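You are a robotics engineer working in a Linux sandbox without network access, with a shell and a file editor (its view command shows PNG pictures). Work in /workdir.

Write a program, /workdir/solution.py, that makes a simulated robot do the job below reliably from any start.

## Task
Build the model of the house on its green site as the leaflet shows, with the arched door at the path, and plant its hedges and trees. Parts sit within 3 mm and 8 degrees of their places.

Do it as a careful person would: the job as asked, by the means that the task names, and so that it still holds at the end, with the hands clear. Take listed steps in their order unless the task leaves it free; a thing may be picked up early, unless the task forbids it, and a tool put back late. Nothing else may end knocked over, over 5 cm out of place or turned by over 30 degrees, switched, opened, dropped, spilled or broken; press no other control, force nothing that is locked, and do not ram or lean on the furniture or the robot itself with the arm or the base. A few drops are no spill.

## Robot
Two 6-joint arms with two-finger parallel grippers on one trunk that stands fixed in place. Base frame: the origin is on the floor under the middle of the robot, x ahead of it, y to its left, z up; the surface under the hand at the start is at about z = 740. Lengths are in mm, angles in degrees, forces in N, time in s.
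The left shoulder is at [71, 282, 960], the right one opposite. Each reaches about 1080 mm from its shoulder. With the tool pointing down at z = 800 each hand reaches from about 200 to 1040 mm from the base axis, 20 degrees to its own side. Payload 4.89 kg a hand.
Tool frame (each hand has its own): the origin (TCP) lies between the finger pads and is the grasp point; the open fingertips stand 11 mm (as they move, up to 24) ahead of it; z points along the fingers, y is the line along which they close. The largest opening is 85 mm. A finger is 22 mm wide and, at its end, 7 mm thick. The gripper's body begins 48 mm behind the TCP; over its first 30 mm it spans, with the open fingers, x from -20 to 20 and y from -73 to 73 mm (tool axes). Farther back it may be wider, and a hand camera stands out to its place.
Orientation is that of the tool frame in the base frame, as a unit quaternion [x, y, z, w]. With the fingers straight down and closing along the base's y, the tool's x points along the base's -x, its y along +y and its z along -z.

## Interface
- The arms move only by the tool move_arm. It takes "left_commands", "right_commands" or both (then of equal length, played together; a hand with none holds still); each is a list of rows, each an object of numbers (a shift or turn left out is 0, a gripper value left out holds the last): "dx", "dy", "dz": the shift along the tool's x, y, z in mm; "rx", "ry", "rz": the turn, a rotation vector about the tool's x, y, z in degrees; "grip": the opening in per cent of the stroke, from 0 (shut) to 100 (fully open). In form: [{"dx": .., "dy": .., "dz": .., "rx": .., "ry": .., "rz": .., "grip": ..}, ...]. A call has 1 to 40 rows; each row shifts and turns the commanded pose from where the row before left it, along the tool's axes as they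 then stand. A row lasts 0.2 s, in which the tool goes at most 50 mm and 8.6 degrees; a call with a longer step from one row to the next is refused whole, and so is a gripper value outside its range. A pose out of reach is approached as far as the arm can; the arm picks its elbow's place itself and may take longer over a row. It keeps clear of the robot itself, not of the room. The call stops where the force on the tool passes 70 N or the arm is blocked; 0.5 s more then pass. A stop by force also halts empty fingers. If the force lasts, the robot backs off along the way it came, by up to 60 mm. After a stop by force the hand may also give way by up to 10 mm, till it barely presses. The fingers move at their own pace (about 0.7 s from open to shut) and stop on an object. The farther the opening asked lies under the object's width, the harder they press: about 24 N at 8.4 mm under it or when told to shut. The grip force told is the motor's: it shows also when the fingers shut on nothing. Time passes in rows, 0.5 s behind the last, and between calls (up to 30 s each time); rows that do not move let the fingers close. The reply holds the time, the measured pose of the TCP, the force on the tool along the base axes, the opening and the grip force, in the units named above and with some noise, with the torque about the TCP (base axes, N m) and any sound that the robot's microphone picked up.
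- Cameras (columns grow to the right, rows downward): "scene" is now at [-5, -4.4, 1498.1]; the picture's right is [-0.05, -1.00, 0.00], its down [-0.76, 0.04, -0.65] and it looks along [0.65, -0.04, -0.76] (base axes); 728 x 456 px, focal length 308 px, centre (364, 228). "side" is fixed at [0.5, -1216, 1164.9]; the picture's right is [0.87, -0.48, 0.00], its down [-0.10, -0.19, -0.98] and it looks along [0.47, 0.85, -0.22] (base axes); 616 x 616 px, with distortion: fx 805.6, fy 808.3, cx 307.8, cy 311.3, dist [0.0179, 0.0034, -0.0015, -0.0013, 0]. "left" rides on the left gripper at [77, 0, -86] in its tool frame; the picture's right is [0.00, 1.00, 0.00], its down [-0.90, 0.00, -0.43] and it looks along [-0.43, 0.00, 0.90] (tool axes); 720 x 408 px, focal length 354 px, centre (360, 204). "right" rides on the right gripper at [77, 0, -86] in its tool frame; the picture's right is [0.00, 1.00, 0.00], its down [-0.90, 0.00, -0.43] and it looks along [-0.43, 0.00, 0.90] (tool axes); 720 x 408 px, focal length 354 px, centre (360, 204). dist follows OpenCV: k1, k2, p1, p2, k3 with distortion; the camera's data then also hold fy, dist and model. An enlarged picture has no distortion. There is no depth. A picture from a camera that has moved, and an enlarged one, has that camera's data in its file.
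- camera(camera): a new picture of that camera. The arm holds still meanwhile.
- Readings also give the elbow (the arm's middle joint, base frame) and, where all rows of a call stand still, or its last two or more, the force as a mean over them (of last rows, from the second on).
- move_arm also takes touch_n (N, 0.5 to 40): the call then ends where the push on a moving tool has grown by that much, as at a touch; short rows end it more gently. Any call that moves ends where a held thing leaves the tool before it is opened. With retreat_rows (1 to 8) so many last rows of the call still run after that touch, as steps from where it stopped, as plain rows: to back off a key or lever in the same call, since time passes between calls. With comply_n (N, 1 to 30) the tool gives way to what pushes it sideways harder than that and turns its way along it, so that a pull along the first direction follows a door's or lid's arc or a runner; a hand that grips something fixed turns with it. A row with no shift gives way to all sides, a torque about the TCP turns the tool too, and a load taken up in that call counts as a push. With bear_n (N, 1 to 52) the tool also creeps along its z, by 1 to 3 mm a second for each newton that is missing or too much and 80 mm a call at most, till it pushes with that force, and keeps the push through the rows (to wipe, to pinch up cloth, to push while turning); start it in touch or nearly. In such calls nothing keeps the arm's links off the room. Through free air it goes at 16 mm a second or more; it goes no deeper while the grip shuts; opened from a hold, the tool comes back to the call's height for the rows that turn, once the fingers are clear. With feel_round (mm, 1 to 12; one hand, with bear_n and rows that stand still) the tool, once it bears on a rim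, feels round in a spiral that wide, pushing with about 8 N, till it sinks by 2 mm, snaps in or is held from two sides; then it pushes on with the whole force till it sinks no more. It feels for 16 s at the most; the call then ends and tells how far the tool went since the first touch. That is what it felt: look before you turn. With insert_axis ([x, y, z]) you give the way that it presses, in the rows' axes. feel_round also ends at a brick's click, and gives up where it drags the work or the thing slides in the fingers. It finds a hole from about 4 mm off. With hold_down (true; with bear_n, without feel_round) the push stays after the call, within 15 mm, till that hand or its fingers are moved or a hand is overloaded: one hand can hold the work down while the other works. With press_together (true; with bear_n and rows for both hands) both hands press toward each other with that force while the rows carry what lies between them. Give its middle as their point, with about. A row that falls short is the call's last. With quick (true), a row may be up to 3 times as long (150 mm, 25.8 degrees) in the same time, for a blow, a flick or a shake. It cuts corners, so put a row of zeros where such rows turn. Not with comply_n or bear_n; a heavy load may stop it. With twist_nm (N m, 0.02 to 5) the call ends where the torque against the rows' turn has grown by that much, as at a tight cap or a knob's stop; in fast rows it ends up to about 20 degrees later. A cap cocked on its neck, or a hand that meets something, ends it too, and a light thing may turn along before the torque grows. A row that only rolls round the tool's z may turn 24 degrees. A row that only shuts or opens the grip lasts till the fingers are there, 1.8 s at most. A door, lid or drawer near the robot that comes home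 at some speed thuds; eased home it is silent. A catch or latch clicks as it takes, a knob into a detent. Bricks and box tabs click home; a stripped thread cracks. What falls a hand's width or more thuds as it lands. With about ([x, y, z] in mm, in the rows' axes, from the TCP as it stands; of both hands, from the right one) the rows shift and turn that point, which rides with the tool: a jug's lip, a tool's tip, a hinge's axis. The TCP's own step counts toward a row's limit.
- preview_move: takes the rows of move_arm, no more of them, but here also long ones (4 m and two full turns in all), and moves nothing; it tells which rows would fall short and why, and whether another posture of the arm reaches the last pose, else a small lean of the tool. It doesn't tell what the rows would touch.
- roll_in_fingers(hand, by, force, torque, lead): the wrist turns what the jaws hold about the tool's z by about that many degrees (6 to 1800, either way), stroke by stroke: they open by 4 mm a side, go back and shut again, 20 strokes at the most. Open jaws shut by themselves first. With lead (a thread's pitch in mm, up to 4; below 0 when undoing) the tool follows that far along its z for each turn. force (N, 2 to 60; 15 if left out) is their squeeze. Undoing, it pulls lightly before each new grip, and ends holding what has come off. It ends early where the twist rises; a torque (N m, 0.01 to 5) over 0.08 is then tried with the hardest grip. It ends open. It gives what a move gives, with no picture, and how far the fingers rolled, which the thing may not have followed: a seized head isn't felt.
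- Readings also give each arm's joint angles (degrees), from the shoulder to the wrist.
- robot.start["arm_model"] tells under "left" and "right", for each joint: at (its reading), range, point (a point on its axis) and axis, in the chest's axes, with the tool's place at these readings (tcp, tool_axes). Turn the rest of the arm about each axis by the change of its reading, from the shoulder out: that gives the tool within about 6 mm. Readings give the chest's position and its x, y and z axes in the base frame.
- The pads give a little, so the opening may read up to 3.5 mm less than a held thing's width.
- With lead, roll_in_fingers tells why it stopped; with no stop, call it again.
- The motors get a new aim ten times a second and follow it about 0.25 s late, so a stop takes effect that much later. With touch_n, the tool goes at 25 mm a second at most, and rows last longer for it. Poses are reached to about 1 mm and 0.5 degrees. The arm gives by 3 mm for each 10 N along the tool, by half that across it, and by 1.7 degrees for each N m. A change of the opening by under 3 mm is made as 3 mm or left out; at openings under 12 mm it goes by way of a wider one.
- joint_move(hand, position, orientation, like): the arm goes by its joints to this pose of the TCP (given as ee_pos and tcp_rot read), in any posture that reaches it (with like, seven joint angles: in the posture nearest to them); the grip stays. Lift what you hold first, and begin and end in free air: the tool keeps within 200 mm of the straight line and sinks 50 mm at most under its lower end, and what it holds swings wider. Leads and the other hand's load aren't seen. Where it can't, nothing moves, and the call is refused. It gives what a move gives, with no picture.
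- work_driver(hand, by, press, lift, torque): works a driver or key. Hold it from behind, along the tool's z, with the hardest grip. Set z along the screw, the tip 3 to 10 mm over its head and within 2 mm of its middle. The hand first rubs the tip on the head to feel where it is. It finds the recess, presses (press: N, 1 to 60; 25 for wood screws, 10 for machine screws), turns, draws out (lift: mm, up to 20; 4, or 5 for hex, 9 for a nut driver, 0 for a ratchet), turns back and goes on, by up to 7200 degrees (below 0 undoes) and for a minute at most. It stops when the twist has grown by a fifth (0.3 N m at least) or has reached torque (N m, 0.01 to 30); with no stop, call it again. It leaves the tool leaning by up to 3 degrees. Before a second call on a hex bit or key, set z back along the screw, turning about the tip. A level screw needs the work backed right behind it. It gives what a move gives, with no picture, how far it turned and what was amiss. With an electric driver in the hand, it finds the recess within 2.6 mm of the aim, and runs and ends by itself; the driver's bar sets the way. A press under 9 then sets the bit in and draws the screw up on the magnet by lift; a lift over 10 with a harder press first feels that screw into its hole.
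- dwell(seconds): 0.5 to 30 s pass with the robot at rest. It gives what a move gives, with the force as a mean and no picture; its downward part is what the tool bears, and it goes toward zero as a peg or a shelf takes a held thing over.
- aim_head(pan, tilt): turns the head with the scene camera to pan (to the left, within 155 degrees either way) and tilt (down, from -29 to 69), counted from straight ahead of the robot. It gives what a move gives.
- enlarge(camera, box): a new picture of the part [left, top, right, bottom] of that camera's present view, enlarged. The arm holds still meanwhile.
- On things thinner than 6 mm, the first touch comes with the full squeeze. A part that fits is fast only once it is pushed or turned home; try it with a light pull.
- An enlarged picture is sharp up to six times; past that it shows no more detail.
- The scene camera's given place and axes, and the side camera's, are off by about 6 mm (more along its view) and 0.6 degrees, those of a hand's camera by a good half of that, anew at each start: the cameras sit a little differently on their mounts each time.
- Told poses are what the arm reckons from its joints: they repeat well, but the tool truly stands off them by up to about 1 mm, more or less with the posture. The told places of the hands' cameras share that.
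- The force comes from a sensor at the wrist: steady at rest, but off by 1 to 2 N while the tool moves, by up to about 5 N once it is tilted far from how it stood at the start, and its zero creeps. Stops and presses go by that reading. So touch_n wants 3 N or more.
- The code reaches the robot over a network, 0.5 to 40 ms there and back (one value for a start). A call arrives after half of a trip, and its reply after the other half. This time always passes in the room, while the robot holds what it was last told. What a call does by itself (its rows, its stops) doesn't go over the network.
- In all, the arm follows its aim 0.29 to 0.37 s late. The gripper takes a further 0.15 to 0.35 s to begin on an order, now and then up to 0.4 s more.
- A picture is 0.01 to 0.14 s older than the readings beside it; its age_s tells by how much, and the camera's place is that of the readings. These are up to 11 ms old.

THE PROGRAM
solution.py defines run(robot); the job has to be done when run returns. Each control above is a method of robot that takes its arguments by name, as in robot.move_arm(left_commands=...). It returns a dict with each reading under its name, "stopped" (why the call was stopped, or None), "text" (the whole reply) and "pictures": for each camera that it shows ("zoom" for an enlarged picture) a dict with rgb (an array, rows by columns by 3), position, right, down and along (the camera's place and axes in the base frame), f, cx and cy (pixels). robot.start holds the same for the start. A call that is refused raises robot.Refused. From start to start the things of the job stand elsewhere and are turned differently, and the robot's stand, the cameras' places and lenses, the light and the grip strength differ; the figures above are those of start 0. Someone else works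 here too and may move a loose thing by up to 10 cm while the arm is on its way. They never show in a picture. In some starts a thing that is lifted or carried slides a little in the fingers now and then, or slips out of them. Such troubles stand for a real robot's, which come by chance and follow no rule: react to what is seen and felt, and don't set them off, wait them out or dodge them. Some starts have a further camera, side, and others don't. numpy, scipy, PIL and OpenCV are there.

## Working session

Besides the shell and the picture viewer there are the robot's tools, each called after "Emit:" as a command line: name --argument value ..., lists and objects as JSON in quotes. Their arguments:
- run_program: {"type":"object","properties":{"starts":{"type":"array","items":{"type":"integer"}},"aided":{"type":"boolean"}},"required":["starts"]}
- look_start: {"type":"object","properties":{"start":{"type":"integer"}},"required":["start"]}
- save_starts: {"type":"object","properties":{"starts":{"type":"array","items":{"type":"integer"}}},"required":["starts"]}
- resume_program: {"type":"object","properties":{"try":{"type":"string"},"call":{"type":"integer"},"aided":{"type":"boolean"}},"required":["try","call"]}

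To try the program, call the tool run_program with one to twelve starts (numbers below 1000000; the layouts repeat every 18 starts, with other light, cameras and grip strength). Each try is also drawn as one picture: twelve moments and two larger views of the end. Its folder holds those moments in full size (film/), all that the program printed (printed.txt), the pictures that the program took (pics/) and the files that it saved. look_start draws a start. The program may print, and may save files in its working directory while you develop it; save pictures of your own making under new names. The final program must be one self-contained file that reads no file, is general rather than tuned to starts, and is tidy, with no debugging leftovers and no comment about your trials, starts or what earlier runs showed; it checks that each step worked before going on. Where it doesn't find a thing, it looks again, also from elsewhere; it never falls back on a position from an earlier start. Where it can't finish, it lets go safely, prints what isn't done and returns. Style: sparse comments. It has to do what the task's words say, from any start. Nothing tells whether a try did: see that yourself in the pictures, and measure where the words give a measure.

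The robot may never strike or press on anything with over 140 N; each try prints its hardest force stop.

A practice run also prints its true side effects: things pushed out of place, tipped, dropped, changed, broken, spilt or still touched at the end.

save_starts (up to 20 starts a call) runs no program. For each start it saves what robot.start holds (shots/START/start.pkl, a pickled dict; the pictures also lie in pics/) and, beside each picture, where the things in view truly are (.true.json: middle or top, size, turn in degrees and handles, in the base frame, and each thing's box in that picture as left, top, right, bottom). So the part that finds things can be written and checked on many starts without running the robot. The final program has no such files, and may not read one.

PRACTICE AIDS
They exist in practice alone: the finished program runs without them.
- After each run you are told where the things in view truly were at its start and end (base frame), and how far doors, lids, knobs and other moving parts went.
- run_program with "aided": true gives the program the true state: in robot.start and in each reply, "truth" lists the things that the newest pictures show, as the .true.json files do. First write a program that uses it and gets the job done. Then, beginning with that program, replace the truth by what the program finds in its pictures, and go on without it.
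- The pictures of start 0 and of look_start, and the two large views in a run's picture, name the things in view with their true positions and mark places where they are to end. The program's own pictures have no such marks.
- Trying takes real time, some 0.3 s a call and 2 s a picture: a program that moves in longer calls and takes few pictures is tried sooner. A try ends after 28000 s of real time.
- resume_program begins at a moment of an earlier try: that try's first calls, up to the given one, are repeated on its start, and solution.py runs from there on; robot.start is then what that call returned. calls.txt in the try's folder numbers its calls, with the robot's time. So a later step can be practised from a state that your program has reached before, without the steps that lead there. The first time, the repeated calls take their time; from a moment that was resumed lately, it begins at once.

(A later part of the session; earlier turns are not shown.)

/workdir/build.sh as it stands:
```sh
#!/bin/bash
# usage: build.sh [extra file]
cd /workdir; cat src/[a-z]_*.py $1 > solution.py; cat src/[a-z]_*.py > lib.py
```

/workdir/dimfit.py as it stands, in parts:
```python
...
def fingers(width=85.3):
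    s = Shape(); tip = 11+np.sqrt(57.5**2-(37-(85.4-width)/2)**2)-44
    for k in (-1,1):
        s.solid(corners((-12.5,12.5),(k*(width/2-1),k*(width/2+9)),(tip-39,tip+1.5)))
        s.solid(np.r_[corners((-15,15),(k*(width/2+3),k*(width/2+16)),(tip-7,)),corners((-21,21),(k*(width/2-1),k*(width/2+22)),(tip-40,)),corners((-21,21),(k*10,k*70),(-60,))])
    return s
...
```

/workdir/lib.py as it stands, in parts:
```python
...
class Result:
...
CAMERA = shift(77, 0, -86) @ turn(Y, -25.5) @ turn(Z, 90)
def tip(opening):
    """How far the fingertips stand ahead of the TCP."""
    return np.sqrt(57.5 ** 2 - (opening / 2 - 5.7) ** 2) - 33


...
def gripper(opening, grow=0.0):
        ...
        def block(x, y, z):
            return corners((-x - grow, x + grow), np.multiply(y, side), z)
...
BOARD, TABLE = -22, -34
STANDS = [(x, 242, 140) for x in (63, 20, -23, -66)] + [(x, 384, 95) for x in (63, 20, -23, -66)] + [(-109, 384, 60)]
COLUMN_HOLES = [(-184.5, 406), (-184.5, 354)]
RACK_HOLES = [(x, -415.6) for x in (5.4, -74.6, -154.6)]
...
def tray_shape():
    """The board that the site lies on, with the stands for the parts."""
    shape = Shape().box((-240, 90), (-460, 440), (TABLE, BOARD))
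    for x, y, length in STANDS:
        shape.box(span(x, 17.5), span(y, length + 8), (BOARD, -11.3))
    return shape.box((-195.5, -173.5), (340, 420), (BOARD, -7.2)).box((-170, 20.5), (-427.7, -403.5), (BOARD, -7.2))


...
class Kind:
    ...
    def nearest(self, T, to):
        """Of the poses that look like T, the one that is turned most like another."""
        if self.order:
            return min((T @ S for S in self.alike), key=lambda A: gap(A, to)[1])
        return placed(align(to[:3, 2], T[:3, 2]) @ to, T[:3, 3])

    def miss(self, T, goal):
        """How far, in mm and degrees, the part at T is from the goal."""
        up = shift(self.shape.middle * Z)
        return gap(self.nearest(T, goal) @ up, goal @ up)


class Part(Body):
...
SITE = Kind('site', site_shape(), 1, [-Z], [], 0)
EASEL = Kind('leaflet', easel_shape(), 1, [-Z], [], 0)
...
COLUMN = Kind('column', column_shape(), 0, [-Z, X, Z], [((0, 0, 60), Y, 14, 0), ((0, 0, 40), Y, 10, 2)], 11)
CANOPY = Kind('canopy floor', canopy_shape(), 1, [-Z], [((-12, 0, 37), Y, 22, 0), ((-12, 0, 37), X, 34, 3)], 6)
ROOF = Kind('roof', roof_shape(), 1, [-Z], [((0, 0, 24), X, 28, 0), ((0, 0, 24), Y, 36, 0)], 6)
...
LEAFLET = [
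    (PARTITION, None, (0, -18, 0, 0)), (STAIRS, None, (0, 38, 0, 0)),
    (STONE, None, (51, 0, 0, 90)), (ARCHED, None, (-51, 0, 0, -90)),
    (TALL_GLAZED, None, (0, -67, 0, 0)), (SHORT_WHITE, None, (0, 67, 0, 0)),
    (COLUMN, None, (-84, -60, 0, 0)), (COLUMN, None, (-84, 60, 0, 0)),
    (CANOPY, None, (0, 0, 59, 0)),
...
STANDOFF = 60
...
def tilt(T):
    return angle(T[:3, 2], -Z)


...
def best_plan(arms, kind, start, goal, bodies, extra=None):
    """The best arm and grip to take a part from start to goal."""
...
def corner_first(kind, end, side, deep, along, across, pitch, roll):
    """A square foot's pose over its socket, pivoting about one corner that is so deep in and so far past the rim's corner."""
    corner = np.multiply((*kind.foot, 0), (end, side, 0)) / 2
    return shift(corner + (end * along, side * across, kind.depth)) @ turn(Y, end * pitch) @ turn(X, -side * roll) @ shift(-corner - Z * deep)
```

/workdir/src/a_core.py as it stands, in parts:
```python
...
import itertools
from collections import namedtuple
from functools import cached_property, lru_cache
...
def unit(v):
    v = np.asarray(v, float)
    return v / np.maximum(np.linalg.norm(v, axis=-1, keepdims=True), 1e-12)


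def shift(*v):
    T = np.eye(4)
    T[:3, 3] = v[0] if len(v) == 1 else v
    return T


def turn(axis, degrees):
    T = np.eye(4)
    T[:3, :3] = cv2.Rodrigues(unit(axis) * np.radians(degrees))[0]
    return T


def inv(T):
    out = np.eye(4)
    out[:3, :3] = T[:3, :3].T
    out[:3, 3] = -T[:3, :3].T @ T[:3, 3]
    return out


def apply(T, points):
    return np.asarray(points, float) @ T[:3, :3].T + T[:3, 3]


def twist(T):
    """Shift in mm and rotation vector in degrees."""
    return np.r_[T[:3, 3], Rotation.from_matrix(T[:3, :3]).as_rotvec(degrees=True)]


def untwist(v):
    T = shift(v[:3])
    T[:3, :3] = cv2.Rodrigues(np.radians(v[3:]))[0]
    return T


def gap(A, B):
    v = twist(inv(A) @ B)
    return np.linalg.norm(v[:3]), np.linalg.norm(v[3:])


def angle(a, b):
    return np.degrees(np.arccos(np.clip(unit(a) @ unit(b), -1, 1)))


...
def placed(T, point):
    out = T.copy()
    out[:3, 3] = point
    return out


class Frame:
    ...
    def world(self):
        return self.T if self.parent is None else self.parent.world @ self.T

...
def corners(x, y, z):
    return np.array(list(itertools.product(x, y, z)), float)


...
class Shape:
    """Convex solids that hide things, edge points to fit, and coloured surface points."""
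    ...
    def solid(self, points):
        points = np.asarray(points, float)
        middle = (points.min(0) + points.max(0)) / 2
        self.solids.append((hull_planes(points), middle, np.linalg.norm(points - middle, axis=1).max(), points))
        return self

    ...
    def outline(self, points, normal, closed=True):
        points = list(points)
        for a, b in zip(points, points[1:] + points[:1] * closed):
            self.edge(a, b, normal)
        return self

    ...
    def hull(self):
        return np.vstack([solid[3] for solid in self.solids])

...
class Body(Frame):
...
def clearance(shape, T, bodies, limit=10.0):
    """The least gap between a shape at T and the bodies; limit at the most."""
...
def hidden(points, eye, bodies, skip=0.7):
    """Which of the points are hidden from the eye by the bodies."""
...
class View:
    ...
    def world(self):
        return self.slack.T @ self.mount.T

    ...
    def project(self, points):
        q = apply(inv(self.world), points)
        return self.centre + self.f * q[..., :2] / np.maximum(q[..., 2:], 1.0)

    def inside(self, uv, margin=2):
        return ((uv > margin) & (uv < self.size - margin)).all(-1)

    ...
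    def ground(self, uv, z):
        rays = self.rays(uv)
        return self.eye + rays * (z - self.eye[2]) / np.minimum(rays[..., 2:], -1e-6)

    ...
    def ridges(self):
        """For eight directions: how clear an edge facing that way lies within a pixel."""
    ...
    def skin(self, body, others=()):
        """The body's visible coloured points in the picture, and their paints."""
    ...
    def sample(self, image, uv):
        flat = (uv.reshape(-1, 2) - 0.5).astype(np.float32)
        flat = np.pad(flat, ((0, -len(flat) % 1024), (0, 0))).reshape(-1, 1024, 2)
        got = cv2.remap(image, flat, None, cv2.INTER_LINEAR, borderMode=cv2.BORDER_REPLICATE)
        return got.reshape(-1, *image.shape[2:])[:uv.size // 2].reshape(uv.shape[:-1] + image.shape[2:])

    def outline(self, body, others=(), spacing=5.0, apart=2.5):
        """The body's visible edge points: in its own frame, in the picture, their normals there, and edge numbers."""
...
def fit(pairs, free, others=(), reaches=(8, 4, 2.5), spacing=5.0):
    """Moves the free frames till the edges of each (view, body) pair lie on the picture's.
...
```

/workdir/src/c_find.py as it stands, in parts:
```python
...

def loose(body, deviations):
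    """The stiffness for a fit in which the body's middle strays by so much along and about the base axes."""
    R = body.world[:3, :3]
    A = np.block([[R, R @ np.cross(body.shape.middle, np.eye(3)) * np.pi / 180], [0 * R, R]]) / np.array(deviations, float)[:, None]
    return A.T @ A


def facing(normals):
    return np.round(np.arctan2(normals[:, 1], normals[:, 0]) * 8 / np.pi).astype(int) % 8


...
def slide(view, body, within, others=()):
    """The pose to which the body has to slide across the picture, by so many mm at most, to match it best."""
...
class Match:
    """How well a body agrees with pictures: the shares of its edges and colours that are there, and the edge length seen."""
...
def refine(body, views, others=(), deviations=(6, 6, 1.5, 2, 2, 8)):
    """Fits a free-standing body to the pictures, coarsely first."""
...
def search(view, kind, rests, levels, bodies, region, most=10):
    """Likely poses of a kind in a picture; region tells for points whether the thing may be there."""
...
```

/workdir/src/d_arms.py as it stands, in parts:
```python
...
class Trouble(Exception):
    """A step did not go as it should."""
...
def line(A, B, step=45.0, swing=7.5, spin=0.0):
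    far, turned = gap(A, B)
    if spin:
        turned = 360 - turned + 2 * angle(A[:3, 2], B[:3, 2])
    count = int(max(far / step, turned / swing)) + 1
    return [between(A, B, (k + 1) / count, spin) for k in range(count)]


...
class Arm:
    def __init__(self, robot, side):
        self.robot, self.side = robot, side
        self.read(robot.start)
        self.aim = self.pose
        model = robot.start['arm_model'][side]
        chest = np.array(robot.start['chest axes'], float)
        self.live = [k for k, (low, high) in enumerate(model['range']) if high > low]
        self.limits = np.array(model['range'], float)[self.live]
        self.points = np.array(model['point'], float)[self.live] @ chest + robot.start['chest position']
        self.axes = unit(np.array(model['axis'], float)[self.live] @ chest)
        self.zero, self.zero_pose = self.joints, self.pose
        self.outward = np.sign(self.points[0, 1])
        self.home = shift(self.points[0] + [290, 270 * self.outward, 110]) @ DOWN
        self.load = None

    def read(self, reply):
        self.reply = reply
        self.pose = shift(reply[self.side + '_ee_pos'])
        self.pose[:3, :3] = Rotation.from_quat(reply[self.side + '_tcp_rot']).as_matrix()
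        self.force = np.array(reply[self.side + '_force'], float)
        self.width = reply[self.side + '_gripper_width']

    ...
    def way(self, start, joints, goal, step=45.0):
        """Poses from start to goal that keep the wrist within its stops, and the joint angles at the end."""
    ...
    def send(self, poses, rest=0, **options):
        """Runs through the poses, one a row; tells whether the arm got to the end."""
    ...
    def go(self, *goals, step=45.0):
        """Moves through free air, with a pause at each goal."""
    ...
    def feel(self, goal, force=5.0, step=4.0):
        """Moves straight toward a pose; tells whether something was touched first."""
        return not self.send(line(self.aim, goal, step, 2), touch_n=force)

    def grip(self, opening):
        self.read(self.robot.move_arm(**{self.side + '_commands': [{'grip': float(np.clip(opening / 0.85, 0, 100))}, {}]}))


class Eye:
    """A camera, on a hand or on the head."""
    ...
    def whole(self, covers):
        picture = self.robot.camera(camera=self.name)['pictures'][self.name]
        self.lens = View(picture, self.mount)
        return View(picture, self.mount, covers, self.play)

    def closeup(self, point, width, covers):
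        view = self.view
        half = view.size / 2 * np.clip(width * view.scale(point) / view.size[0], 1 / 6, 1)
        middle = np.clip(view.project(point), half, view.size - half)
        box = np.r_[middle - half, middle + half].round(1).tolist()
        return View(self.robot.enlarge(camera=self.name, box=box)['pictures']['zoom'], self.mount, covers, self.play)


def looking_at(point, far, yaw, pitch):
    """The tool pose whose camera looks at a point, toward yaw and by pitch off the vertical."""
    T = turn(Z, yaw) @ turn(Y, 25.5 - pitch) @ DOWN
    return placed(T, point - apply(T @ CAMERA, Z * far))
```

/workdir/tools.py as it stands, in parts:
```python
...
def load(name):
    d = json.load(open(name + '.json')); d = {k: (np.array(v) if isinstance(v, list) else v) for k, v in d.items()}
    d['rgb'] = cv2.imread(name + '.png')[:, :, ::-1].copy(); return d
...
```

```bash
cd /workdir; cat >> src/c_find.py <<'E'


def settled(kind, poses, views, others, deviations=(6, 6, 4, 8, 8, 8)):
    """The poses fitted to the pictures, as (match, part) pairs with the most telling first."""
    parts = [Part(kind, T) for T in poses]
    return sorted(((refine(part, views, others, deviations), part) for part in parts), key=lambda pair: -pair[0].evidence)


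def turned_round(kind, T):
    """The poses that are easily taken for T."""
    middle = shift(kind.shape.middle)
    return [T @ middle @ turn(Z, 180) @ inv(middle)] if kind.order == 1 else []


def slipped(views, body, tool, others):
    """The pose that matches the pictures best among those that a held body can slide or swing to between the pads."""
    moves = corners(np.arange(-14, 15, 2), (0,), np.arange(-14, 15, 2)) + unit(tool[2, :3] * (1, 0, 1)) * -6
    moves, pivot = moves @ tool[:3, :3].T, tool @ shift(0, 0, 12)
    views, best = [view.near(body.middle, 1.0) for view in views], (-1, None)
    for swing in range(-36, 37, 3):
        T = pivot @ turn(Y, swing) @ inv(pivot) @ body.world
        score = -np.linalg.norm(moves, axis=1) / 500 - abs(swing) / 600
        seen = []
        for view in views:
            points, _, normals, _ = view.outline(Body(body.shape, T), others, 4.0, 0)
            uv = view.project(apply(T, points) + moves[:, None])
            u, v = np.clip(uv, 0, view.size - 1).astype(int).transpose(2, 0, 1)
            seen.append(view.ridges[facing(normals), v, u] * view.inside(uv))
        score = score + np.hstack(seen).sum(1) / (np.hstack(seen).shape[1] + 10)
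        best = max(best, (score.max(), shift(moves[score.argmax()]) @ T), key=lambda pair: pair[0])
    return best[1]
E
cat > src/f_bench.py <<'E'


# ---------------------------------------------------------------- the bench: what is where

TABLE_HEIGHT = 740
SURE = 0.7


class Bench:
    """The robot's picture of the table, and its ways to bring that up to date."""

    def __init__(self, robot):
        self.robot = robot
        self.arms = [Arm(robot, 'left'), Arm(robot, 'right')]
        self.head = Eye(robot)
        self.eyes = {arm: Eye(robot, arm) for arm in self.arms}
        self.site = Part(SITE, np.eye(4))
        self.tray = Body(tray_shape(), parent=self.site)
        self.table = Body(Shape().solid(corners((-450, 550), (-900, 900), (TABLE - 30, TABLE))), parent=self.site)
        self.easel = Part(EASEL, np.eye(4))
        self.parts, self.mistakes = [], []

    def at(self, *point):
        return apply(self.site.T, point)

    def things(self, but=None):
        return [body for body in (self.site, self.tray, self.table, self.easel, *self.parts) if body is not but]

    def covers(self):
        return [body for arm in self.arms for body in arm.bodies(3.0)]

    def other(self, arm):
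        return self.arms[arm is self.arms[0]]

    def travel(self, arm, goal):
        """Takes the hand and its load to a pose, no higher than it must to pass over everything."""
        shapes = [(gripper(round(arm.width)), np.eye(4))]
        if arm.load:
            shapes.append((arm.load.shape, inv(arm.hold)))
        bodies, low = self.things(arm.load), min(arm.aim[2, 3], goal[2, 3])
        for top in low + np.arange(0, 330, 15):
            A, B = (shift(0, 0, max(0, top - T[2, 3])) @ T for T in (arm.aim, goal))
            try:
                poses = [A] + arm.way(A, arm.joints, B, 20)[0]
            except Trouble:
                continue
            need = min(16, 3 + gap(A, B)[0] / 3 + gap(A, B)[1])
            if all(clearance(shape, T @ offset, bodies, need) >= need for T in poses for shape, offset in shapes):
                return arm.go(A, B, goal, step=35 if arm.load else 45)
        raise Trouble('no free way')

    def park(self, arm):
        """Takes a hand to the side, from where its camera watches the site."""
        if gap(arm.aim, arm.home)[0] > 5:
            self.travel(arm, arm.home)
        if arm.width < 80 and not arm.load:
            arm.grip(85)

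    def register(self, views):
        """Lines the pictures up with the site."""
        for view in views:
            small = view.near(view.ground(view.size / 2, self.at(0, 0, 0)[2]), 1.0)
            fit([(small, self.site), (small, self.tray)], {view.slack: view.play}, self.things(), (4, 2.5))
        return views

    def views_of(self, point, width, arm=None, own=True):
        """Close pictures of a point from the head, from the parked hand and from the working hand."""
        covers, views = self.covers(), []
        for eye in [self.head] + [self.eyes[a] for a in self.arms if a is not arm]:
            if eye.view.inside(eye.view.project(point), 10):
                views.append(eye.closeup(point, width, covers))
        if arm and own:
            views.append(self.eyes[arm].whole(covers))
        return self.register(views)

    def find_site(self):
        pan, tilt_down = self.robot.start['head pan, tilt']
        for aside in (0, 25, -25):
            if aside:
                self.robot.aim_head(pan=pan + aside, tilt=tilt_down)
            view = self.head.whole(self.covers())
            poses = search(view, SITE, [-Z], [TABLE_HEIGHT + BOARD - TABLE], (), lambda p: np.hypot(*p.T[:2]) < 1200, 6)
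            for _, site in settled(SITE, poses, [view], (), (20, 20, 3, 0.5, 0.5, 5))[:2]:
                near = self.head.closeup(site.middle, 560, view.covers)
                match, site = settled(SITE, [site.T] + turned_round(SITE, site.T), [near], (), (20, 20, 3, 0.5, 0.5, 5))[0]
                if match.quality > SURE:
                    self.site.T = site.T
                    return near
        raise Trouble('the site is not to be seen')

    def find_easel(self):
        view = self.head.closeup(self.at(170, 0, 80), 900, self.covers())
        poses = search(view, EASEL, [-Z], [self.at(0, 0, TABLE)[2]], (), lambda p: apply(inv(self.site.T), p)[:, 0] > 90, 5)
        guess = self.site.T @ shift(100, 0, TABLE)
        poses += [slide(view, Body(EASEL.shape, guess @ turn(Z, a)), 120) for a in range(-15, 16, 5)]
        match, easel = settled(EASEL, poses, [view], [self.site], (30, 30, 1, 0.5, 0.5, 8))[0]
        self.easel.T = easel.T if match.edges > 0.6 else guess

    def calibrate(self):
        """Finds the site, and how each camera truly sits, from views of the site from many sides."""
        for arm in self.arms:
            arm.go(shift(0, 0, max(0, arm.home[2, 3] - arm.aim[2, 3])) @ arm.aim, arm.home)
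        views = [self.find_site()]
        self.find_easel()
        for arm in self.arms:
            for yaw, pitch in ((-90, 32), (-20, 48), (-20, 12), (60, 25)):
                poses = (looking_at(self.site.middle, 310, (s * yaw - 50 + 50 * s) * arm.outward, pitch) for s in np.linspace(1, 0, 11))
                pose = next((T for T in poses if arm.reaches(T) and clearance(gripper(85), T, self.things(), 20) >= 20), None)
                if pose is not None:
                    self.travel(arm, pose)
                    views.append(self.eyes[arm].whole(self.covers()))
            arm.home = looking_at(self.at(-20, 0, 40), 620, -72 * arm.outward, 58)
            self.park(arm)
        for view in views:
            view.slack.T = self.site.T @ inv(slide(view, self.site, 35)) @ view.slack.T
            view.slack.anchor, told = None, view.slack.anchor
            fit([(view.near(self.site.middle, 0.6), self.site)], {view.slack: (10, 10, 15, 2, 2, 2)}, (), (6, 4, 2.5))
            fit([(view, self.site)], {view.slack: (10, 10, 15, 2, 2, 2)}, (), (4, 2.5))
            view.slack.anchor = told
        views = [view for view in views if Match(self.site, [view]).edges > 0.6]
        free = {self.site: (20, 20, 20, 0.05, 0.05, 3), **{view.slack: view.play / 2 for view in views}}
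        free.update({view.mount: (4, 4, 6, 0.5, 0.5, 0.5) for view in views})
        fit([(view, self.site) for view in views], free, (), (2.5, 2.5))
        for eye in (self.head, *self.eyes.values()):
            tones = []
            for view in (view for view in views if view.mount is eye.mount):
                uv, paints = view.skin(self.site)
                tones.append(view.sample(view.tones, uv[paints == 'white']))
            if not tones:
                raise Trouble('a camera does not show the site')
            eye.mount.white = np.median(np.vstack(tones), 0)[:2]
        views = [self.head.closeup(self.at(-115, y, 0), 620, self.covers()) for y in (290, 0, -310)]
        fit([(view, body) for view in views for body in (self.site, self.tray)], {self.head.mount: (4, 4, 6, 0.5, 0.5, 0.5)}, self.things(), (5, 3, 2.5))

    def slots(self, kind):
        """The poses of a kind in the stands and racks."""
        if kind.foot:
            spots = [(x, y, -19, a) for x, y, length in STANDS if length == kind.foot[0] for a in (-90, 90)[:3 - kind.order]]
        else:
            spots = [(x, y, -18.2, 0) for x, y in (COLUMN_HOLES if kind is COLUMN else RACK_HOLES)] * (not kind.order)
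        return [self.site.T @ shift(x, y, z) @ turn(Z, a) for x, y, z, a in spots]

    def possible(self, part, others):
        """Whether a part could be there: clear of the other parts, and not a mistake made before."""
        others = [body for body in others if isinstance(body, Part) and body is not self.site]
        known = any(kind is part.kind and max(kind.miss(T, part.T)) < 10 for kind, T in self.mistakes)
        return not known and clearance(part.shape, part.T, others, 0) > -2.5

    def on_table(self, points):
        x, y, _ = apply(inv(self.site.T), points).T
        behind = apply(inv(self.easel.T), points)
        return (np.abs(x + 60) < 320) & (np.abs(y) < 640) & ((behind[:, 0] < 30) | (np.abs(behind[:, 1]) > 215))

    def look_for(self, kind, views, region, others, rests, count=1):
        """The best finds of a kind in the pictures."""
        tops = [part.T[2, 3] + 15.5 for part in self.parts if part.kind in (ROOF, CANOPY) and part.T[2, 3] > self.at(0, 0, 40)[2]]
        levels = sorted(tops)[::-1] + [self.at(0, 0, z)[2] for z in (0, TABLE, BOARD)]
        levels = levels[:-2] + levels[-1:]
        poses = [T for view in views for T in search(view, kind, rests, levels, others, region, 5)]
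        found = []
        for match, part in settled(kind, poses, views, others):
            if len(found) < count and match.quality > SURE - 0.1 and self.possible(part, others + found):
                match, part = settled(kind, [part.T] + turned_round(kind, part.T), views, others + found)[0]
                if match.quality > SURE and match.edges > SURE:
                    found.append(part)
        return found

    def missing(self, kind):
        return sum(step[0] is kind for step in LEAFLET) - sum(part.kind is kind for part in self.parts)

    def survey(self, hands):
        """Looks over the table: forgets the parts that are no longer where they were and finds those not known."""
        for arm in self.arms:
            self.park(arm)
        views = [self.head.closeup(self.at(-115, y, 0), 620, self.covers()) for y in (290, 0, -310)]
        for arm in self.arms if hands else ():
            for x, y in ((-130, 40), (-90, 320)):
                self.travel(arm, looking_at(self.at(x, y * arm.outward, BOARD), 400, 0, 20))
                views.append(self.eyes[arm].whole(self.covers()))
            self.park(arm)
        self.register(views)
        for part in list(self.parts):
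            match = settled(part.kind, [part.T], views, self.things(part), (1, 1, 1, 1, 1, 1))[0][0]
            if match.length > 40 and match.quality < SURE - 0.05:
                self.parts.remove(part)
        kinds = sorted({step[0] for step in LEAFLET}, key=lambda kind: -kind.shape.radius)
        slots = [Part(kind, T) for kind in kinds for T in self.slots(kind)]
        for x in sorted({round(part.T[0, 3]) for part in slots}):
            row = [pair for part in slots if round(part.T[0, 3]) == x and self.missing(part.kind)
                   for pair in settled(part.kind, [part.T], views, self.things(), (0.5, 0.5, 0.3, 1, 1, 0.3))]
            for match, part in sorted(row, key=lambda pair: -pair[0].quality):
                if match.quality > SURE + 0.05 and self.missing(part.kind) and self.possible(part, self.parts):
                    self.parts.append(part)
        for usual, kind in itertools.product((True, False), kinds):
            if self.missing(kind):
                rests = kind.rests[:1 if kind.order else 2] if usual else kind.rests
                self.parts += self.look_for(kind, views, self.on_table, self.things(), rests, self.missing(kind))

    def inspect(self, part, arm):
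        """Measures a loose part from close by, and follows it if it has been moved."""
        kind, others, middle = part.kind, self.things(part), part.middle
        views = self.views_of(middle, 330, arm)
        poses = [part.T, slide(views[-1], part, 14, others)] + turned_round(kind, part.T)
        match, best = settled(kind, poses, views, others, (4, 4, 4, 5, 5, 5))[0]
        if match.quality < SURE + 0.08:
            near = self.look_for(kind, views, lambda p: np.hypot(*(p - middle).T[:2]) < 140, others, kind.rests)
            match, best = settled(kind, [p.T for p in [best] + near], views, others, (4, 4, 4, 5, 5, 5))[0]
        if match.quality < SURE - 0.03:
            self.parts.remove(part)
            self.mistakes.append((kind, part.T))
            raise Trouble('it is not where it was')
        part.T = kind.nearest(best.T, part.T)

    def measure(self, part, support, views, stiffness):
        """Fits a part, and what it is to stand on, to close pictures."""
        bodies = [part, self.site] + [support] * (support is not self.site)
        free = {part: stiffness, **{view.slack: view.play for view in views}}
        if support is not self.site:
            free[support] = (1.5, 1.5, 0.7, 0.3, 0.3, 1)
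        for scale, reaches in ((1.0, (3,)), (2.6, (4, 2.5))):
            fit([(view.near(part.middle, scale), body) for view in views for body in bodies], free, self.things(), reaches)
        return Match(part, views, self.things(part))

    def measure_load(self, arm, support):
        """Finds out how the part sits in the fingers."""
        part = arm.load
        part.T = arm.pose @ inv(arm.hold)
        views = self.views_of(apply(part.T, Z * 10), 300, arm)
        part.T = slipped(views, part, arm.pose, self.things(part))
        between_pads = adjoint(inv(arm.pose) @ part.T) / np.array((3, 0.8, 3, 0.5, 3, 0.5))[:, None]
        match = self.measure(part, support, views, between_pads.T @ between_pads)
        if match.edges < 0.55:
            raise Trouble('the part in the hand is not made out')
        part.T = part.kind.nearest(part.T, arm.pose @ inv(arm.hold))
        arm.hold = inv(part.T) @ arm.pose
E
cat > src/g_build.py <<'E'


# ---------------------------------------------------------------- building

class Builder(Bench):
    def __init__(self, robot):
        super().__init__(robot)
        self.placed = {}  # leaflet step: part

    def done(self, number):
        return self.placed.get(number) in self.parts

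    def support(self, kind):
        return next((self.placed[n] for n, step in enumerate(LEAFLET) if step[0] is kind), self.site)

    def place(self, number, ideal=False):
        """Where the part of a step goes: on its support as that stands, or as that should stand."""
        kind, under, (x, y, z, yaw) = LEAFLET[number]
        base = self.support(under).T
        if under and ideal:
            base = self.place([step[0] for step in LEAFLET].index(under), True)
        return base @ shift(x, y, z - kind.depth) @ turn(Z, yaw)

    def plan(self, part, goal):
        bodies = self.things(part)
        eyes = {arm: [self.head.view.eye, apply(self.other(arm).home, CAMERA[:3, 3])] for arm in self.arms}

        def unseen(arm, grip, T):
            T = shift(0, 0, 30) @ T
            covers, foot = bodies + [Body(gripper(grip.width, 3.0), T)], apply(T @ inv(grip.T), [Z * 10])
            return 2 * sum(hidden(foot, eye, covers)[0] for eye in eyes[arm]) ** 2
        return best_plan(self.arms, part.kind, part.T, goal, bodies, unseen)

    def pick(self, part, goal):
        """Takes the part up in a grip that suits the goal."""
        arm = None
        for _ in range(5):
            plan = self.plan(part, goal)
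            if not plan:
                raise Trouble('no grip suits')
            above = plan.pick.T @ shift(0, 0, -STANDOFF)
            if plan.arm is arm and not moved and max(gap(arm.aim, above)) < 20:
                break
            arm = plan.arm
            self.park(self.other(arm))
            wide = 85 if clearance(gripper(85), above, self.things(), 6) >= 6 else plan.pick.opening
            if abs(arm.width - wide) > 3:
                arm.grip(wide)
            self.travel(arm, above)
            before = part.T
            self.inspect(part, arm)
            moved = max(part.kind.miss(before, part.T)) > 20
        else:
            raise Trouble('it does not keep still')
        arm.grip(plan.pick.opening)
        self.travel(arm, above)
        if arm.feel(plan.pick.T, 6):
            if gap(arm.pose, plan.pick.T)[0] > 4:
                arm.go(above)
                raise Trouble('the fingers met something')
            arm.go(shift(0, 0, 1) @ arm.pose)
        arm.grip(0)
        if not -5 < arm.width - plan.grip.width < 2.5:
            arm.grip(plan.pick.opening)
            arm.go(above)
            raise Trouble('the grip missed')
        arm.load, arm.hold, arm.held = part, plan.grip.T, arm.width
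        arm.send(line(arm.aim, shift(0, 0, 30) @ arm.aim, 5), 1)
        self.check_grip(arm)
        return plan

    def check_grip(self, arm):
        if arm.width < arm.held - 2.5:
            self.parts.remove(arm.load)
            arm.load = None
            raise Trouble('it slipped out')

    def headroom(self, part, goal, support):
        """How high over its place the part is clear of everything."""
        bodies = [body for body in self.things(part) if body is not support]
        tight = [z for z in range(0, 120, 3) if clearance(part.shape, shift(0, 0, z) @ goal, bodies, 3) < 3]
        return max(tight + [part.kind.depth])

    def ease_in(self, arm, goal, headroom):
        """Sets a square foot in corner first, so that the rim of its socket lines it up."""
        kind, bodies = arm.load.kind, self.things(arm.load)
        length, width = kind.foot
        between_walls = headroom > 30
        pitch = 2 if between_walls else np.degrees(np.arcsin(8 / length))
        roll = np.degrees(np.arctan(1.3 / width))
        if between_walls:
            stages = [(-4, -0.3, -2.2, pitch, roll), (1.6, -0.3, -2.2, pitch, roll), (2.2, -0.3, 1.3, pitch, roll),
                      (3.5, 0, 0.9, pitch, 0), (5.5, 0, 0.25, 0, 0)]
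        else:
            stages = [(-4, -3, -2.2, pitch, roll), (1.6, -3, -2.2, pitch, roll), (2.2, -3, 1.3, pitch, roll),
                      (4.8, -3, 0.9, pitch, 0), (4.8, 1.3, 0.25, pitch, 0), (5.5, 0.9, 0.25, 0, 0)]

        def merit(choice):
            poses = [goal @ corner_first(kind, *choice, *stage) for stage in stages]
            hand = min(clearance(gripper(round(arm.width) + 2), T @ arm.hold, bodies, 4) for T in poses[1:5])
            outward = (apply(goal, Y * choice[1]) - goal[:3, 3]) @ unit(goal[:3, 3] - self.site.T[:3, 3])
            return hand + outward + choice[0] * arm.hold[0, 3] / 50
        end, side = max(itertools.product((-1, 1), repeat=2), key=merit)
        if between_walls:
            over = kind.depth - headroom
            stages = [(over - 6, -2.5, 0, 4, 0), (over + 3.5, -2.5, 0, 4, 0), (over + 3.5, 1.5, 0, 4, 0), (over + 9, 1.3, 0, 0, 0),
                      (over + 16, 0, 0, 0, 0)] + stages
        for number, stage in enumerate(stages):
            T = goal @ corner_first(kind, end, side, *stage) @ arm.hold
            if not arm.send(line(arm.aim, T, 4, 1.5) + [T], touch_n=14):
                return False
        return True

    def drop_in(self, arm, goal):
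        """Lowers a chamfered foot into its hole, trying round about where it stands on the rim."""
        depth = arm.load.kind.depth
        ring = [r * np.array([np.cos(t), np.sin(t), 0]) for r, n in ((0, 1), (1.5, 6), (3, 10)) for t in np.arange(n) * 2 * np.pi / n]
        for offset in ring:
            T = shift(offset) @ goal @ arm.hold
            arm.send(line(arm.aim, placed(arm.aim, np.r_[arm.aim[:2, 3], T[2, 3] + depth + 3]), 6))
            arm.send(line(arm.aim, shift(0, 0, depth + 3) @ T, 6, 2), 2)
            arm.feel(shift(0, 0, 1) @ T, 7, 2)
            self.check_grip(arm)
            if arm.pose[2, 3] - T[2, 3] < depth - 3:
                return True
        return False

    def deliver(self, plan, place, support, ideal):
        """Sets the held part in at a place and lets go once it is seen to be home."""
        arm, part = plan.arm, plan.arm.load
        kind, facing_way = part.kind, plan.place.T @ inv(plan.grip.T)
        for _ in range(4):
            headroom = self.headroom(part, place(), support)
            for _ in range(3):
                hover = shift(0, 0, headroom + 16) @ kind.nearest(place(), facing_way)
                self.travel(arm, hover @ arm.hold)
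                self.check_grip(arm)
                self.measure_load(arm, support)
                if max(kind.miss(part.T, hover)) < 5:
                    break
            goal, final = (kind.nearest(T, facing_way) for T in (place(), ideal))
            if self.ease_in(arm, goal, headroom) if kind.foot else self.drop_in(arm, goal):
                arm.feel(shift(0, 0, -1.5) @ placed(final, np.r_[final[:2, 3], goal[2, 3]]) @ arm.hold, 8, 1.5)
                self.check_grip(arm)
                self.measure_load(arm, support)
                if self.stray(part, place()) < 2.2:
                    break
            arm.send(line(arm.aim, shift(0, 0, headroom + 16) @ arm.aim, 5))
            self.check_grip(arm)
        else:
            raise Trouble('it does not go in')
        self.release(arm, plan.place.opening)

    def stray(self, part, goal):
        """How far the part's foot is above or below its place."""
        foot = part.shape.hull[part.shape.hull[:, 2] == 0]
        return np.abs(apply(inv(goal) @ part.T, foot)[:, 2]).max()

    def release(self, arm, opening):
        arm.grip(opening)
        arm.load = None
        arm.send(line(arm.aim, arm.aim @ shift(0, 0, -STANDOFF), 8), 1)

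    def carry_out(self, number):
        kind, under, _ = LEAFLET[number]
        support, ideal = self.support(under), self.place(number, True)
        for hands in (False, True, None):
            loose_ones = [part for part in self.parts if part.kind is kind and part not in self.placed.values()]
            if loose_ones:
                break
            if hands is None:
                raise Trouble('it is not to be seen')
            self.survey(hands)
        part = min(loose_ones, key=lambda part: np.linalg.norm(part.middle - ideal[:3, 3]))
        plan = self.pick(part, ideal)
        self.deliver(plan, lambda: self.place(number), support, ideal)
        match = self.measure(part, support, self.views_of(part.middle, 300, plan.arm), (2, 2, 1, 2, 2, 2))
        far, turned = kind.miss(part.T, ideal)
        if match.quality < SURE - 0.1 or far > 2.6 or turned > 6:
            raise Trouble('it does not sit right')
        part.T = kind.nearest(part.T, ideal)
        self.placed[number] = part

    def build(self):
        self.calibrate()
        self.survey(True)
        tries = Counter()
        while todo := [number for number in range(len(LEAFLET)) if not self.done(number)]:
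            tries[todo[0]] += 1
            try:
                self.carry_out(todo[0])
            except Trouble as trouble:
                print(f'{LEAFLET[todo[0]][0].name}: {trouble}')
                if tries[todo[0]] > 3 or any(arm.load for arm in self.arms):
                    raise
                self.survey(False)
        for arm in self.arms:
            self.park(arm)


def run(robot):
    builder = Builder(robot)
    try:
        builder.build()
    except Trouble as trouble:
        print('Stopped:', trouble)
E
python3 - <<'E'
p='/workdir/src/a_core.py'; s=open(p).read()
s=s.replace("from collections import namedtuple","from collections import Counter, namedtuple")
s=s.replace('''def gap(A, B):''','''def adjoint(T):
    """Takes a twist in T's own frame to the frame that T is given in."""
    R = T[:3, :3]
    return np.block([[R, np.cross(np.eye(3), np.radians(T[:3, 3])) @ R], [0 * R, R]])


def gap(A, B):''')
open(p,'w').write(s)
p='/workdir/src/c_find.py'; s=open(p).read()
old=s[s.index("    R = body.world[:3, :3]\n    A = np.block"):s.index("def facing")]
s=s.replace(old,'''    return stiff(body, shift(body.middle), deviations)


''').replace('''def loose(body''','''def stiff(body, frame, deviations):
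    """The stiffness for a fit in which the body strays by so much along and about a frame's axes."""
    A = adjoint(inv(frame) @ body.world) / np.array(deviations, float)[:, None]
    return A.T @ A


def loose(body''')
open(p,'w').write(s)
p='/workdir/src/f_bench.py'; s=open(p).read()
s=s.replace('''        between_pads = adjoint(inv(arm.pose) @ part.T) / np.array((3, 0.8, 3, 0.5, 3, 0.5))[:, None]
        match = self.measure(part, support, views, between_pads.T @ between_pads)''','''        match = self.measure(part, support, views, stiff(part, arm.pose, (3, 0.8, 3, 0.5, 3, 0.5)))''')
open(p,'w').write(s)
p='/workdir/src/d_arms.py'; s=open(p).read()
s=s.replace("        self.load = None\n","        self.load = self.hold = self.held = None  # the part in the fingers, the tool's pose on it, its width\n")
open(p,'w').write(s)
E
cat > x_debug.py <<'E'


import json, os, pickle, time, sys, traceback
np.set_printoptions(suppress=True, precision=1, linewidth=220)
LOG = open('log.txt', 'w')
def log(*a):
    print(f'[{Tap.n}]', *a, file=LOG, flush=True)
class Tap:
    n = 0
    truth = None
    def __init__(self, robot):
        self.robot, self.Refused = robot, robot.Refused
        self.start = robot.start
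        self.out = open('replies.pkl', 'wb'); self.keep(robot.start)
    def keep(self, r):
        r = dict(r); r['pictures'] = {k: {a: b for a, b in v.items() if a != 'rgb'} for k, v in r.get('pictures', {}).items()}
        pickle.dump(r, self.out); self.out.flush()
    def __getattr__(self, name):
        def call(**k):
            r = getattr(self.robot, name)(**k); Tap.n += 1; self.keep(r)
            if r.get('truth'): Tap.truth = r['truth']
            return r
        return call
def wrap(cls, name, after):
    f = getattr(cls, name)
    def g(self, *a, **k):
        t = time.process_time(); r = f(self, *a, **k); after(self, r, time.process_time() - t, *a, **k); return r
    setattr(cls, name, g)
def rel(T): return twist(inv(B.site.T) @ T)
NAMES = {'porch column': 'column', 'flat roof': 'roof'}
def true_miss(part):
    out = []
    for t in Tap.truth or []:
        if NAMES.get(t['name'], t['name']) == part.kind.name:
            out.append(np.r_[part.middle - t['centre'], t['tilt']])
    return min(out, key=lambda v: np.abs(v[:3]).sum()) if out else ''
def after_send(a, ok, t, poses, rest=0, **o):
    want = poses[-1] if poses else a.aim
    log('  send', a.side[0], len(poses), o.get('touch_n', ''), 'miss', a.pose[:3, 3] - want[:3, 3], twist(a.pose @ inv(want))[3:], 'F', a.force, 'T', np.round(np.array(a.reply[a.side + '_wrist_torque']) * 100).astype(int), 'w', a.width, '' if ok else 'STOP ' + str(a.reply['stopped'])[:70])
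wrap(Arm, 'send', after_send)
wrap(Arm, 'grip', lambda a, r, t, o: log('  grip', o, a.width, a.force, a.reply['stopped'] or ''))
wrap(Bench, 'calibrate', lambda b, r, t: log('CAL', f'{t:.0f}s', twist(b.site.T).round(2).tolist(), 'easel', rel(b.easel.T), *[twist(e.mount.T) for e in (b.head, *b.eyes.values())]))
def after_survey(b, r, t, hands):
    log('SURVEY', f'{t:.0f}s', 'missing', [k.name for k in {s[0] for s in LEAFLET} if b.missing(k)])
    for p in b.parts:
        if p not in b.placed.values() and min([max(p.kind.miss(p.T, T)) for T in b.slots(p.kind)] + [9]) > 3: log('   ', p.kind.name, rel(p.T)[:3], 'tilt', round(angle(p.T[:3, 2], Z)), true_miss(p))
wrap(Bench, 'survey', after_survey)
wrap(Bench, 'inspect', lambda b, r, t, p, a: log(' inspect', f'{t:.0f}s', rel(p.T), true_miss(p)))
wrap(Builder, 'plan', lambda b, p, t, *a: log(' plan', f'{t:.0f}s', p and f'{p.arm.side} {p.cost:.1f} {apply(p.grip.T, Z * tip(p.grip.width))} pick {p.pick.cost:.1f} t{tilt(p.pick.T):.0f} o{p.pick.opening} place {p.place.cost:.1f} t{tilt(p.place.T):.0f}'))
wrap(Bench, 'measure', lambda b, m, t, p, s, views, st: log(' measure', f'{m.edges:.2f}/{m.colours:.2f}', len(views), rel(p.T), 'support', rel(s.T) if s is not b.site else '', true_miss(p)))
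_ml = Bench.measure_load
def ml(self, arm, support):
    old = arm.hold; _ml(self, arm, support); log(' in hand', twist(inv(arm.hold) @ old))
Bench.measure_load = ml
_co = Builder.carry_out
def co(self, number):
    log('STEP', number, LEAFLET[number][0].name)
    try: _co(self, number)
    except Trouble as e:
        log('TROUBLE', e); raise
    log('DONE', number, np.array(LEAFLET[number][0].miss(self.placed[number].T, self.place(number, True))))
Builder.carry_out = co
_init = Builder.__init__
def init(self, robot):
    global B
    B = self; _init(self, robot)
Builder.__init__ = init
_run = run
def run(robot):
    t = time.time()
    try: _run(Tap(robot))
    except Exception:
        log(traceback.format_exc()); print(traceback.format_exc()[-600:])
    print(f'{time.time() - t:.0f}s real, cpu {time.process_time():.0f}, {Tap.n} calls, placed', len(B.placed))
E
./build.sh x_debug.py; cat > t.py <<'E'
from dev import *
T=untwist(np.array([10,20,30,20,-30,50.])); v=np.array([.1,.2,-.1,.05,.02,-.03]); print(twist(T@untwist(v)@inv(T))*100, adjoint(T)@v*100)
E
python3 t.py
```

```text
[-10.6   24.14  -0.63   1.93   5.83   0.53] [-10.6   24.14  -0.63   1.93   5.83   0.53]
```

Emit:
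run_program --starts '[1]' --aided true

```text
start 1: the program ran to its end; ended at 408 s after 243 calls; force stops 0; side effects: hm right is still touched; picture: runs/014_start1/film.png
truly, at the start (base frame, mm): arched wall middle [763.0, 192.0, 788.0], turned -90.0 degrees; stone wall middle [720.0, 192.0, 788.0], turned -90.0 degrees; long slatted wall middle [677.0, 192.0, 782.0], turned -90.0 degrees; long slatted wall middle [634.0, 192.0, 782.0], turned -90.0 degrees; short white wall middle [763.0, 334.0, 788.0], turned -90.0 degrees; tall glazed wall middle [720.0, 334.0, 788.0], turned -90.0 degrees; short slatted wall middle [677.0, 334.0, 782.0], turned -90.0 degrees; low glazed wall middle [634.0, 334.0, 782.0], turned -90.0 degrees; partition middle [591.0, 334.0, 784.0], turned -90.0 degrees; staircase middle [456.0, 336.0, 779.0], turned -136.0 degrees; porch column middle [515.0, 356.0, 790.0], turned -90.0 degrees; porch column middle [515.0, 304.0, 790.0], turned -90.0 degrees; canopy floor middle [703.0, -322.0, 777.0], turned -90.0 degrees; flat roof middle [530.0, -322.0, 768.0], turned -90.0 degrees; chimney middle [565.0, 235.0, 774.0], turned -90.0 degrees; hedge middle [481.0, -30.0, 764.0], turned 6.0 degrees
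truly, at the end (base frame, mm): arched wall middle [646.0, -50.0, 799.0], turned -90.0 degrees; stone wall middle [753.0, -49.0, 799.0], turned -90.0 degrees; long slatted wall middle [677.0, 192.0, 782.0], turned -90.0 degrees; long slatted wall middle [634.0, 192.0, 782.0], turned -90.0 degrees; short white wall middle [763.0, 334.0, 788.0], turned -90.0 degrees; tall glazed wall middle [697.0, -121.0, 888.0], turned -1.0 degrees; short slatted wall middle [677.0, 334.0, 782.0], turned -90.0 degrees; low glazed wall middle [634.0, 334.0, 782.0], turned -90.0 degrees; partition middle [700.0, -68.0, 795.0], turned 0.0 degrees; staircase middle [700.0, -12.0, 795.0], turned -90.0 degrees; porch column middle [515.0, 356.0, 790.0], turned -90.0 degrees; porch column middle [515.0, 304.0, 790.0], turned -90.0 degrees; canopy floor middle [703.0, -322.0, 777.0], turned -90.0 degrees; flat roof middle [530.0, -322.0, 768.0], turned -90.0 degrees; chimney middle [565.0, 235.0, 774.0], turned -90.0 degrees; hedge middle [481.0, -30.0, 764.0], turned 6.0 degrees
tall glazed wall: it does not go in
Stopped: it does not go in
395s real, cpu 137, 243 calls, placed 4
```

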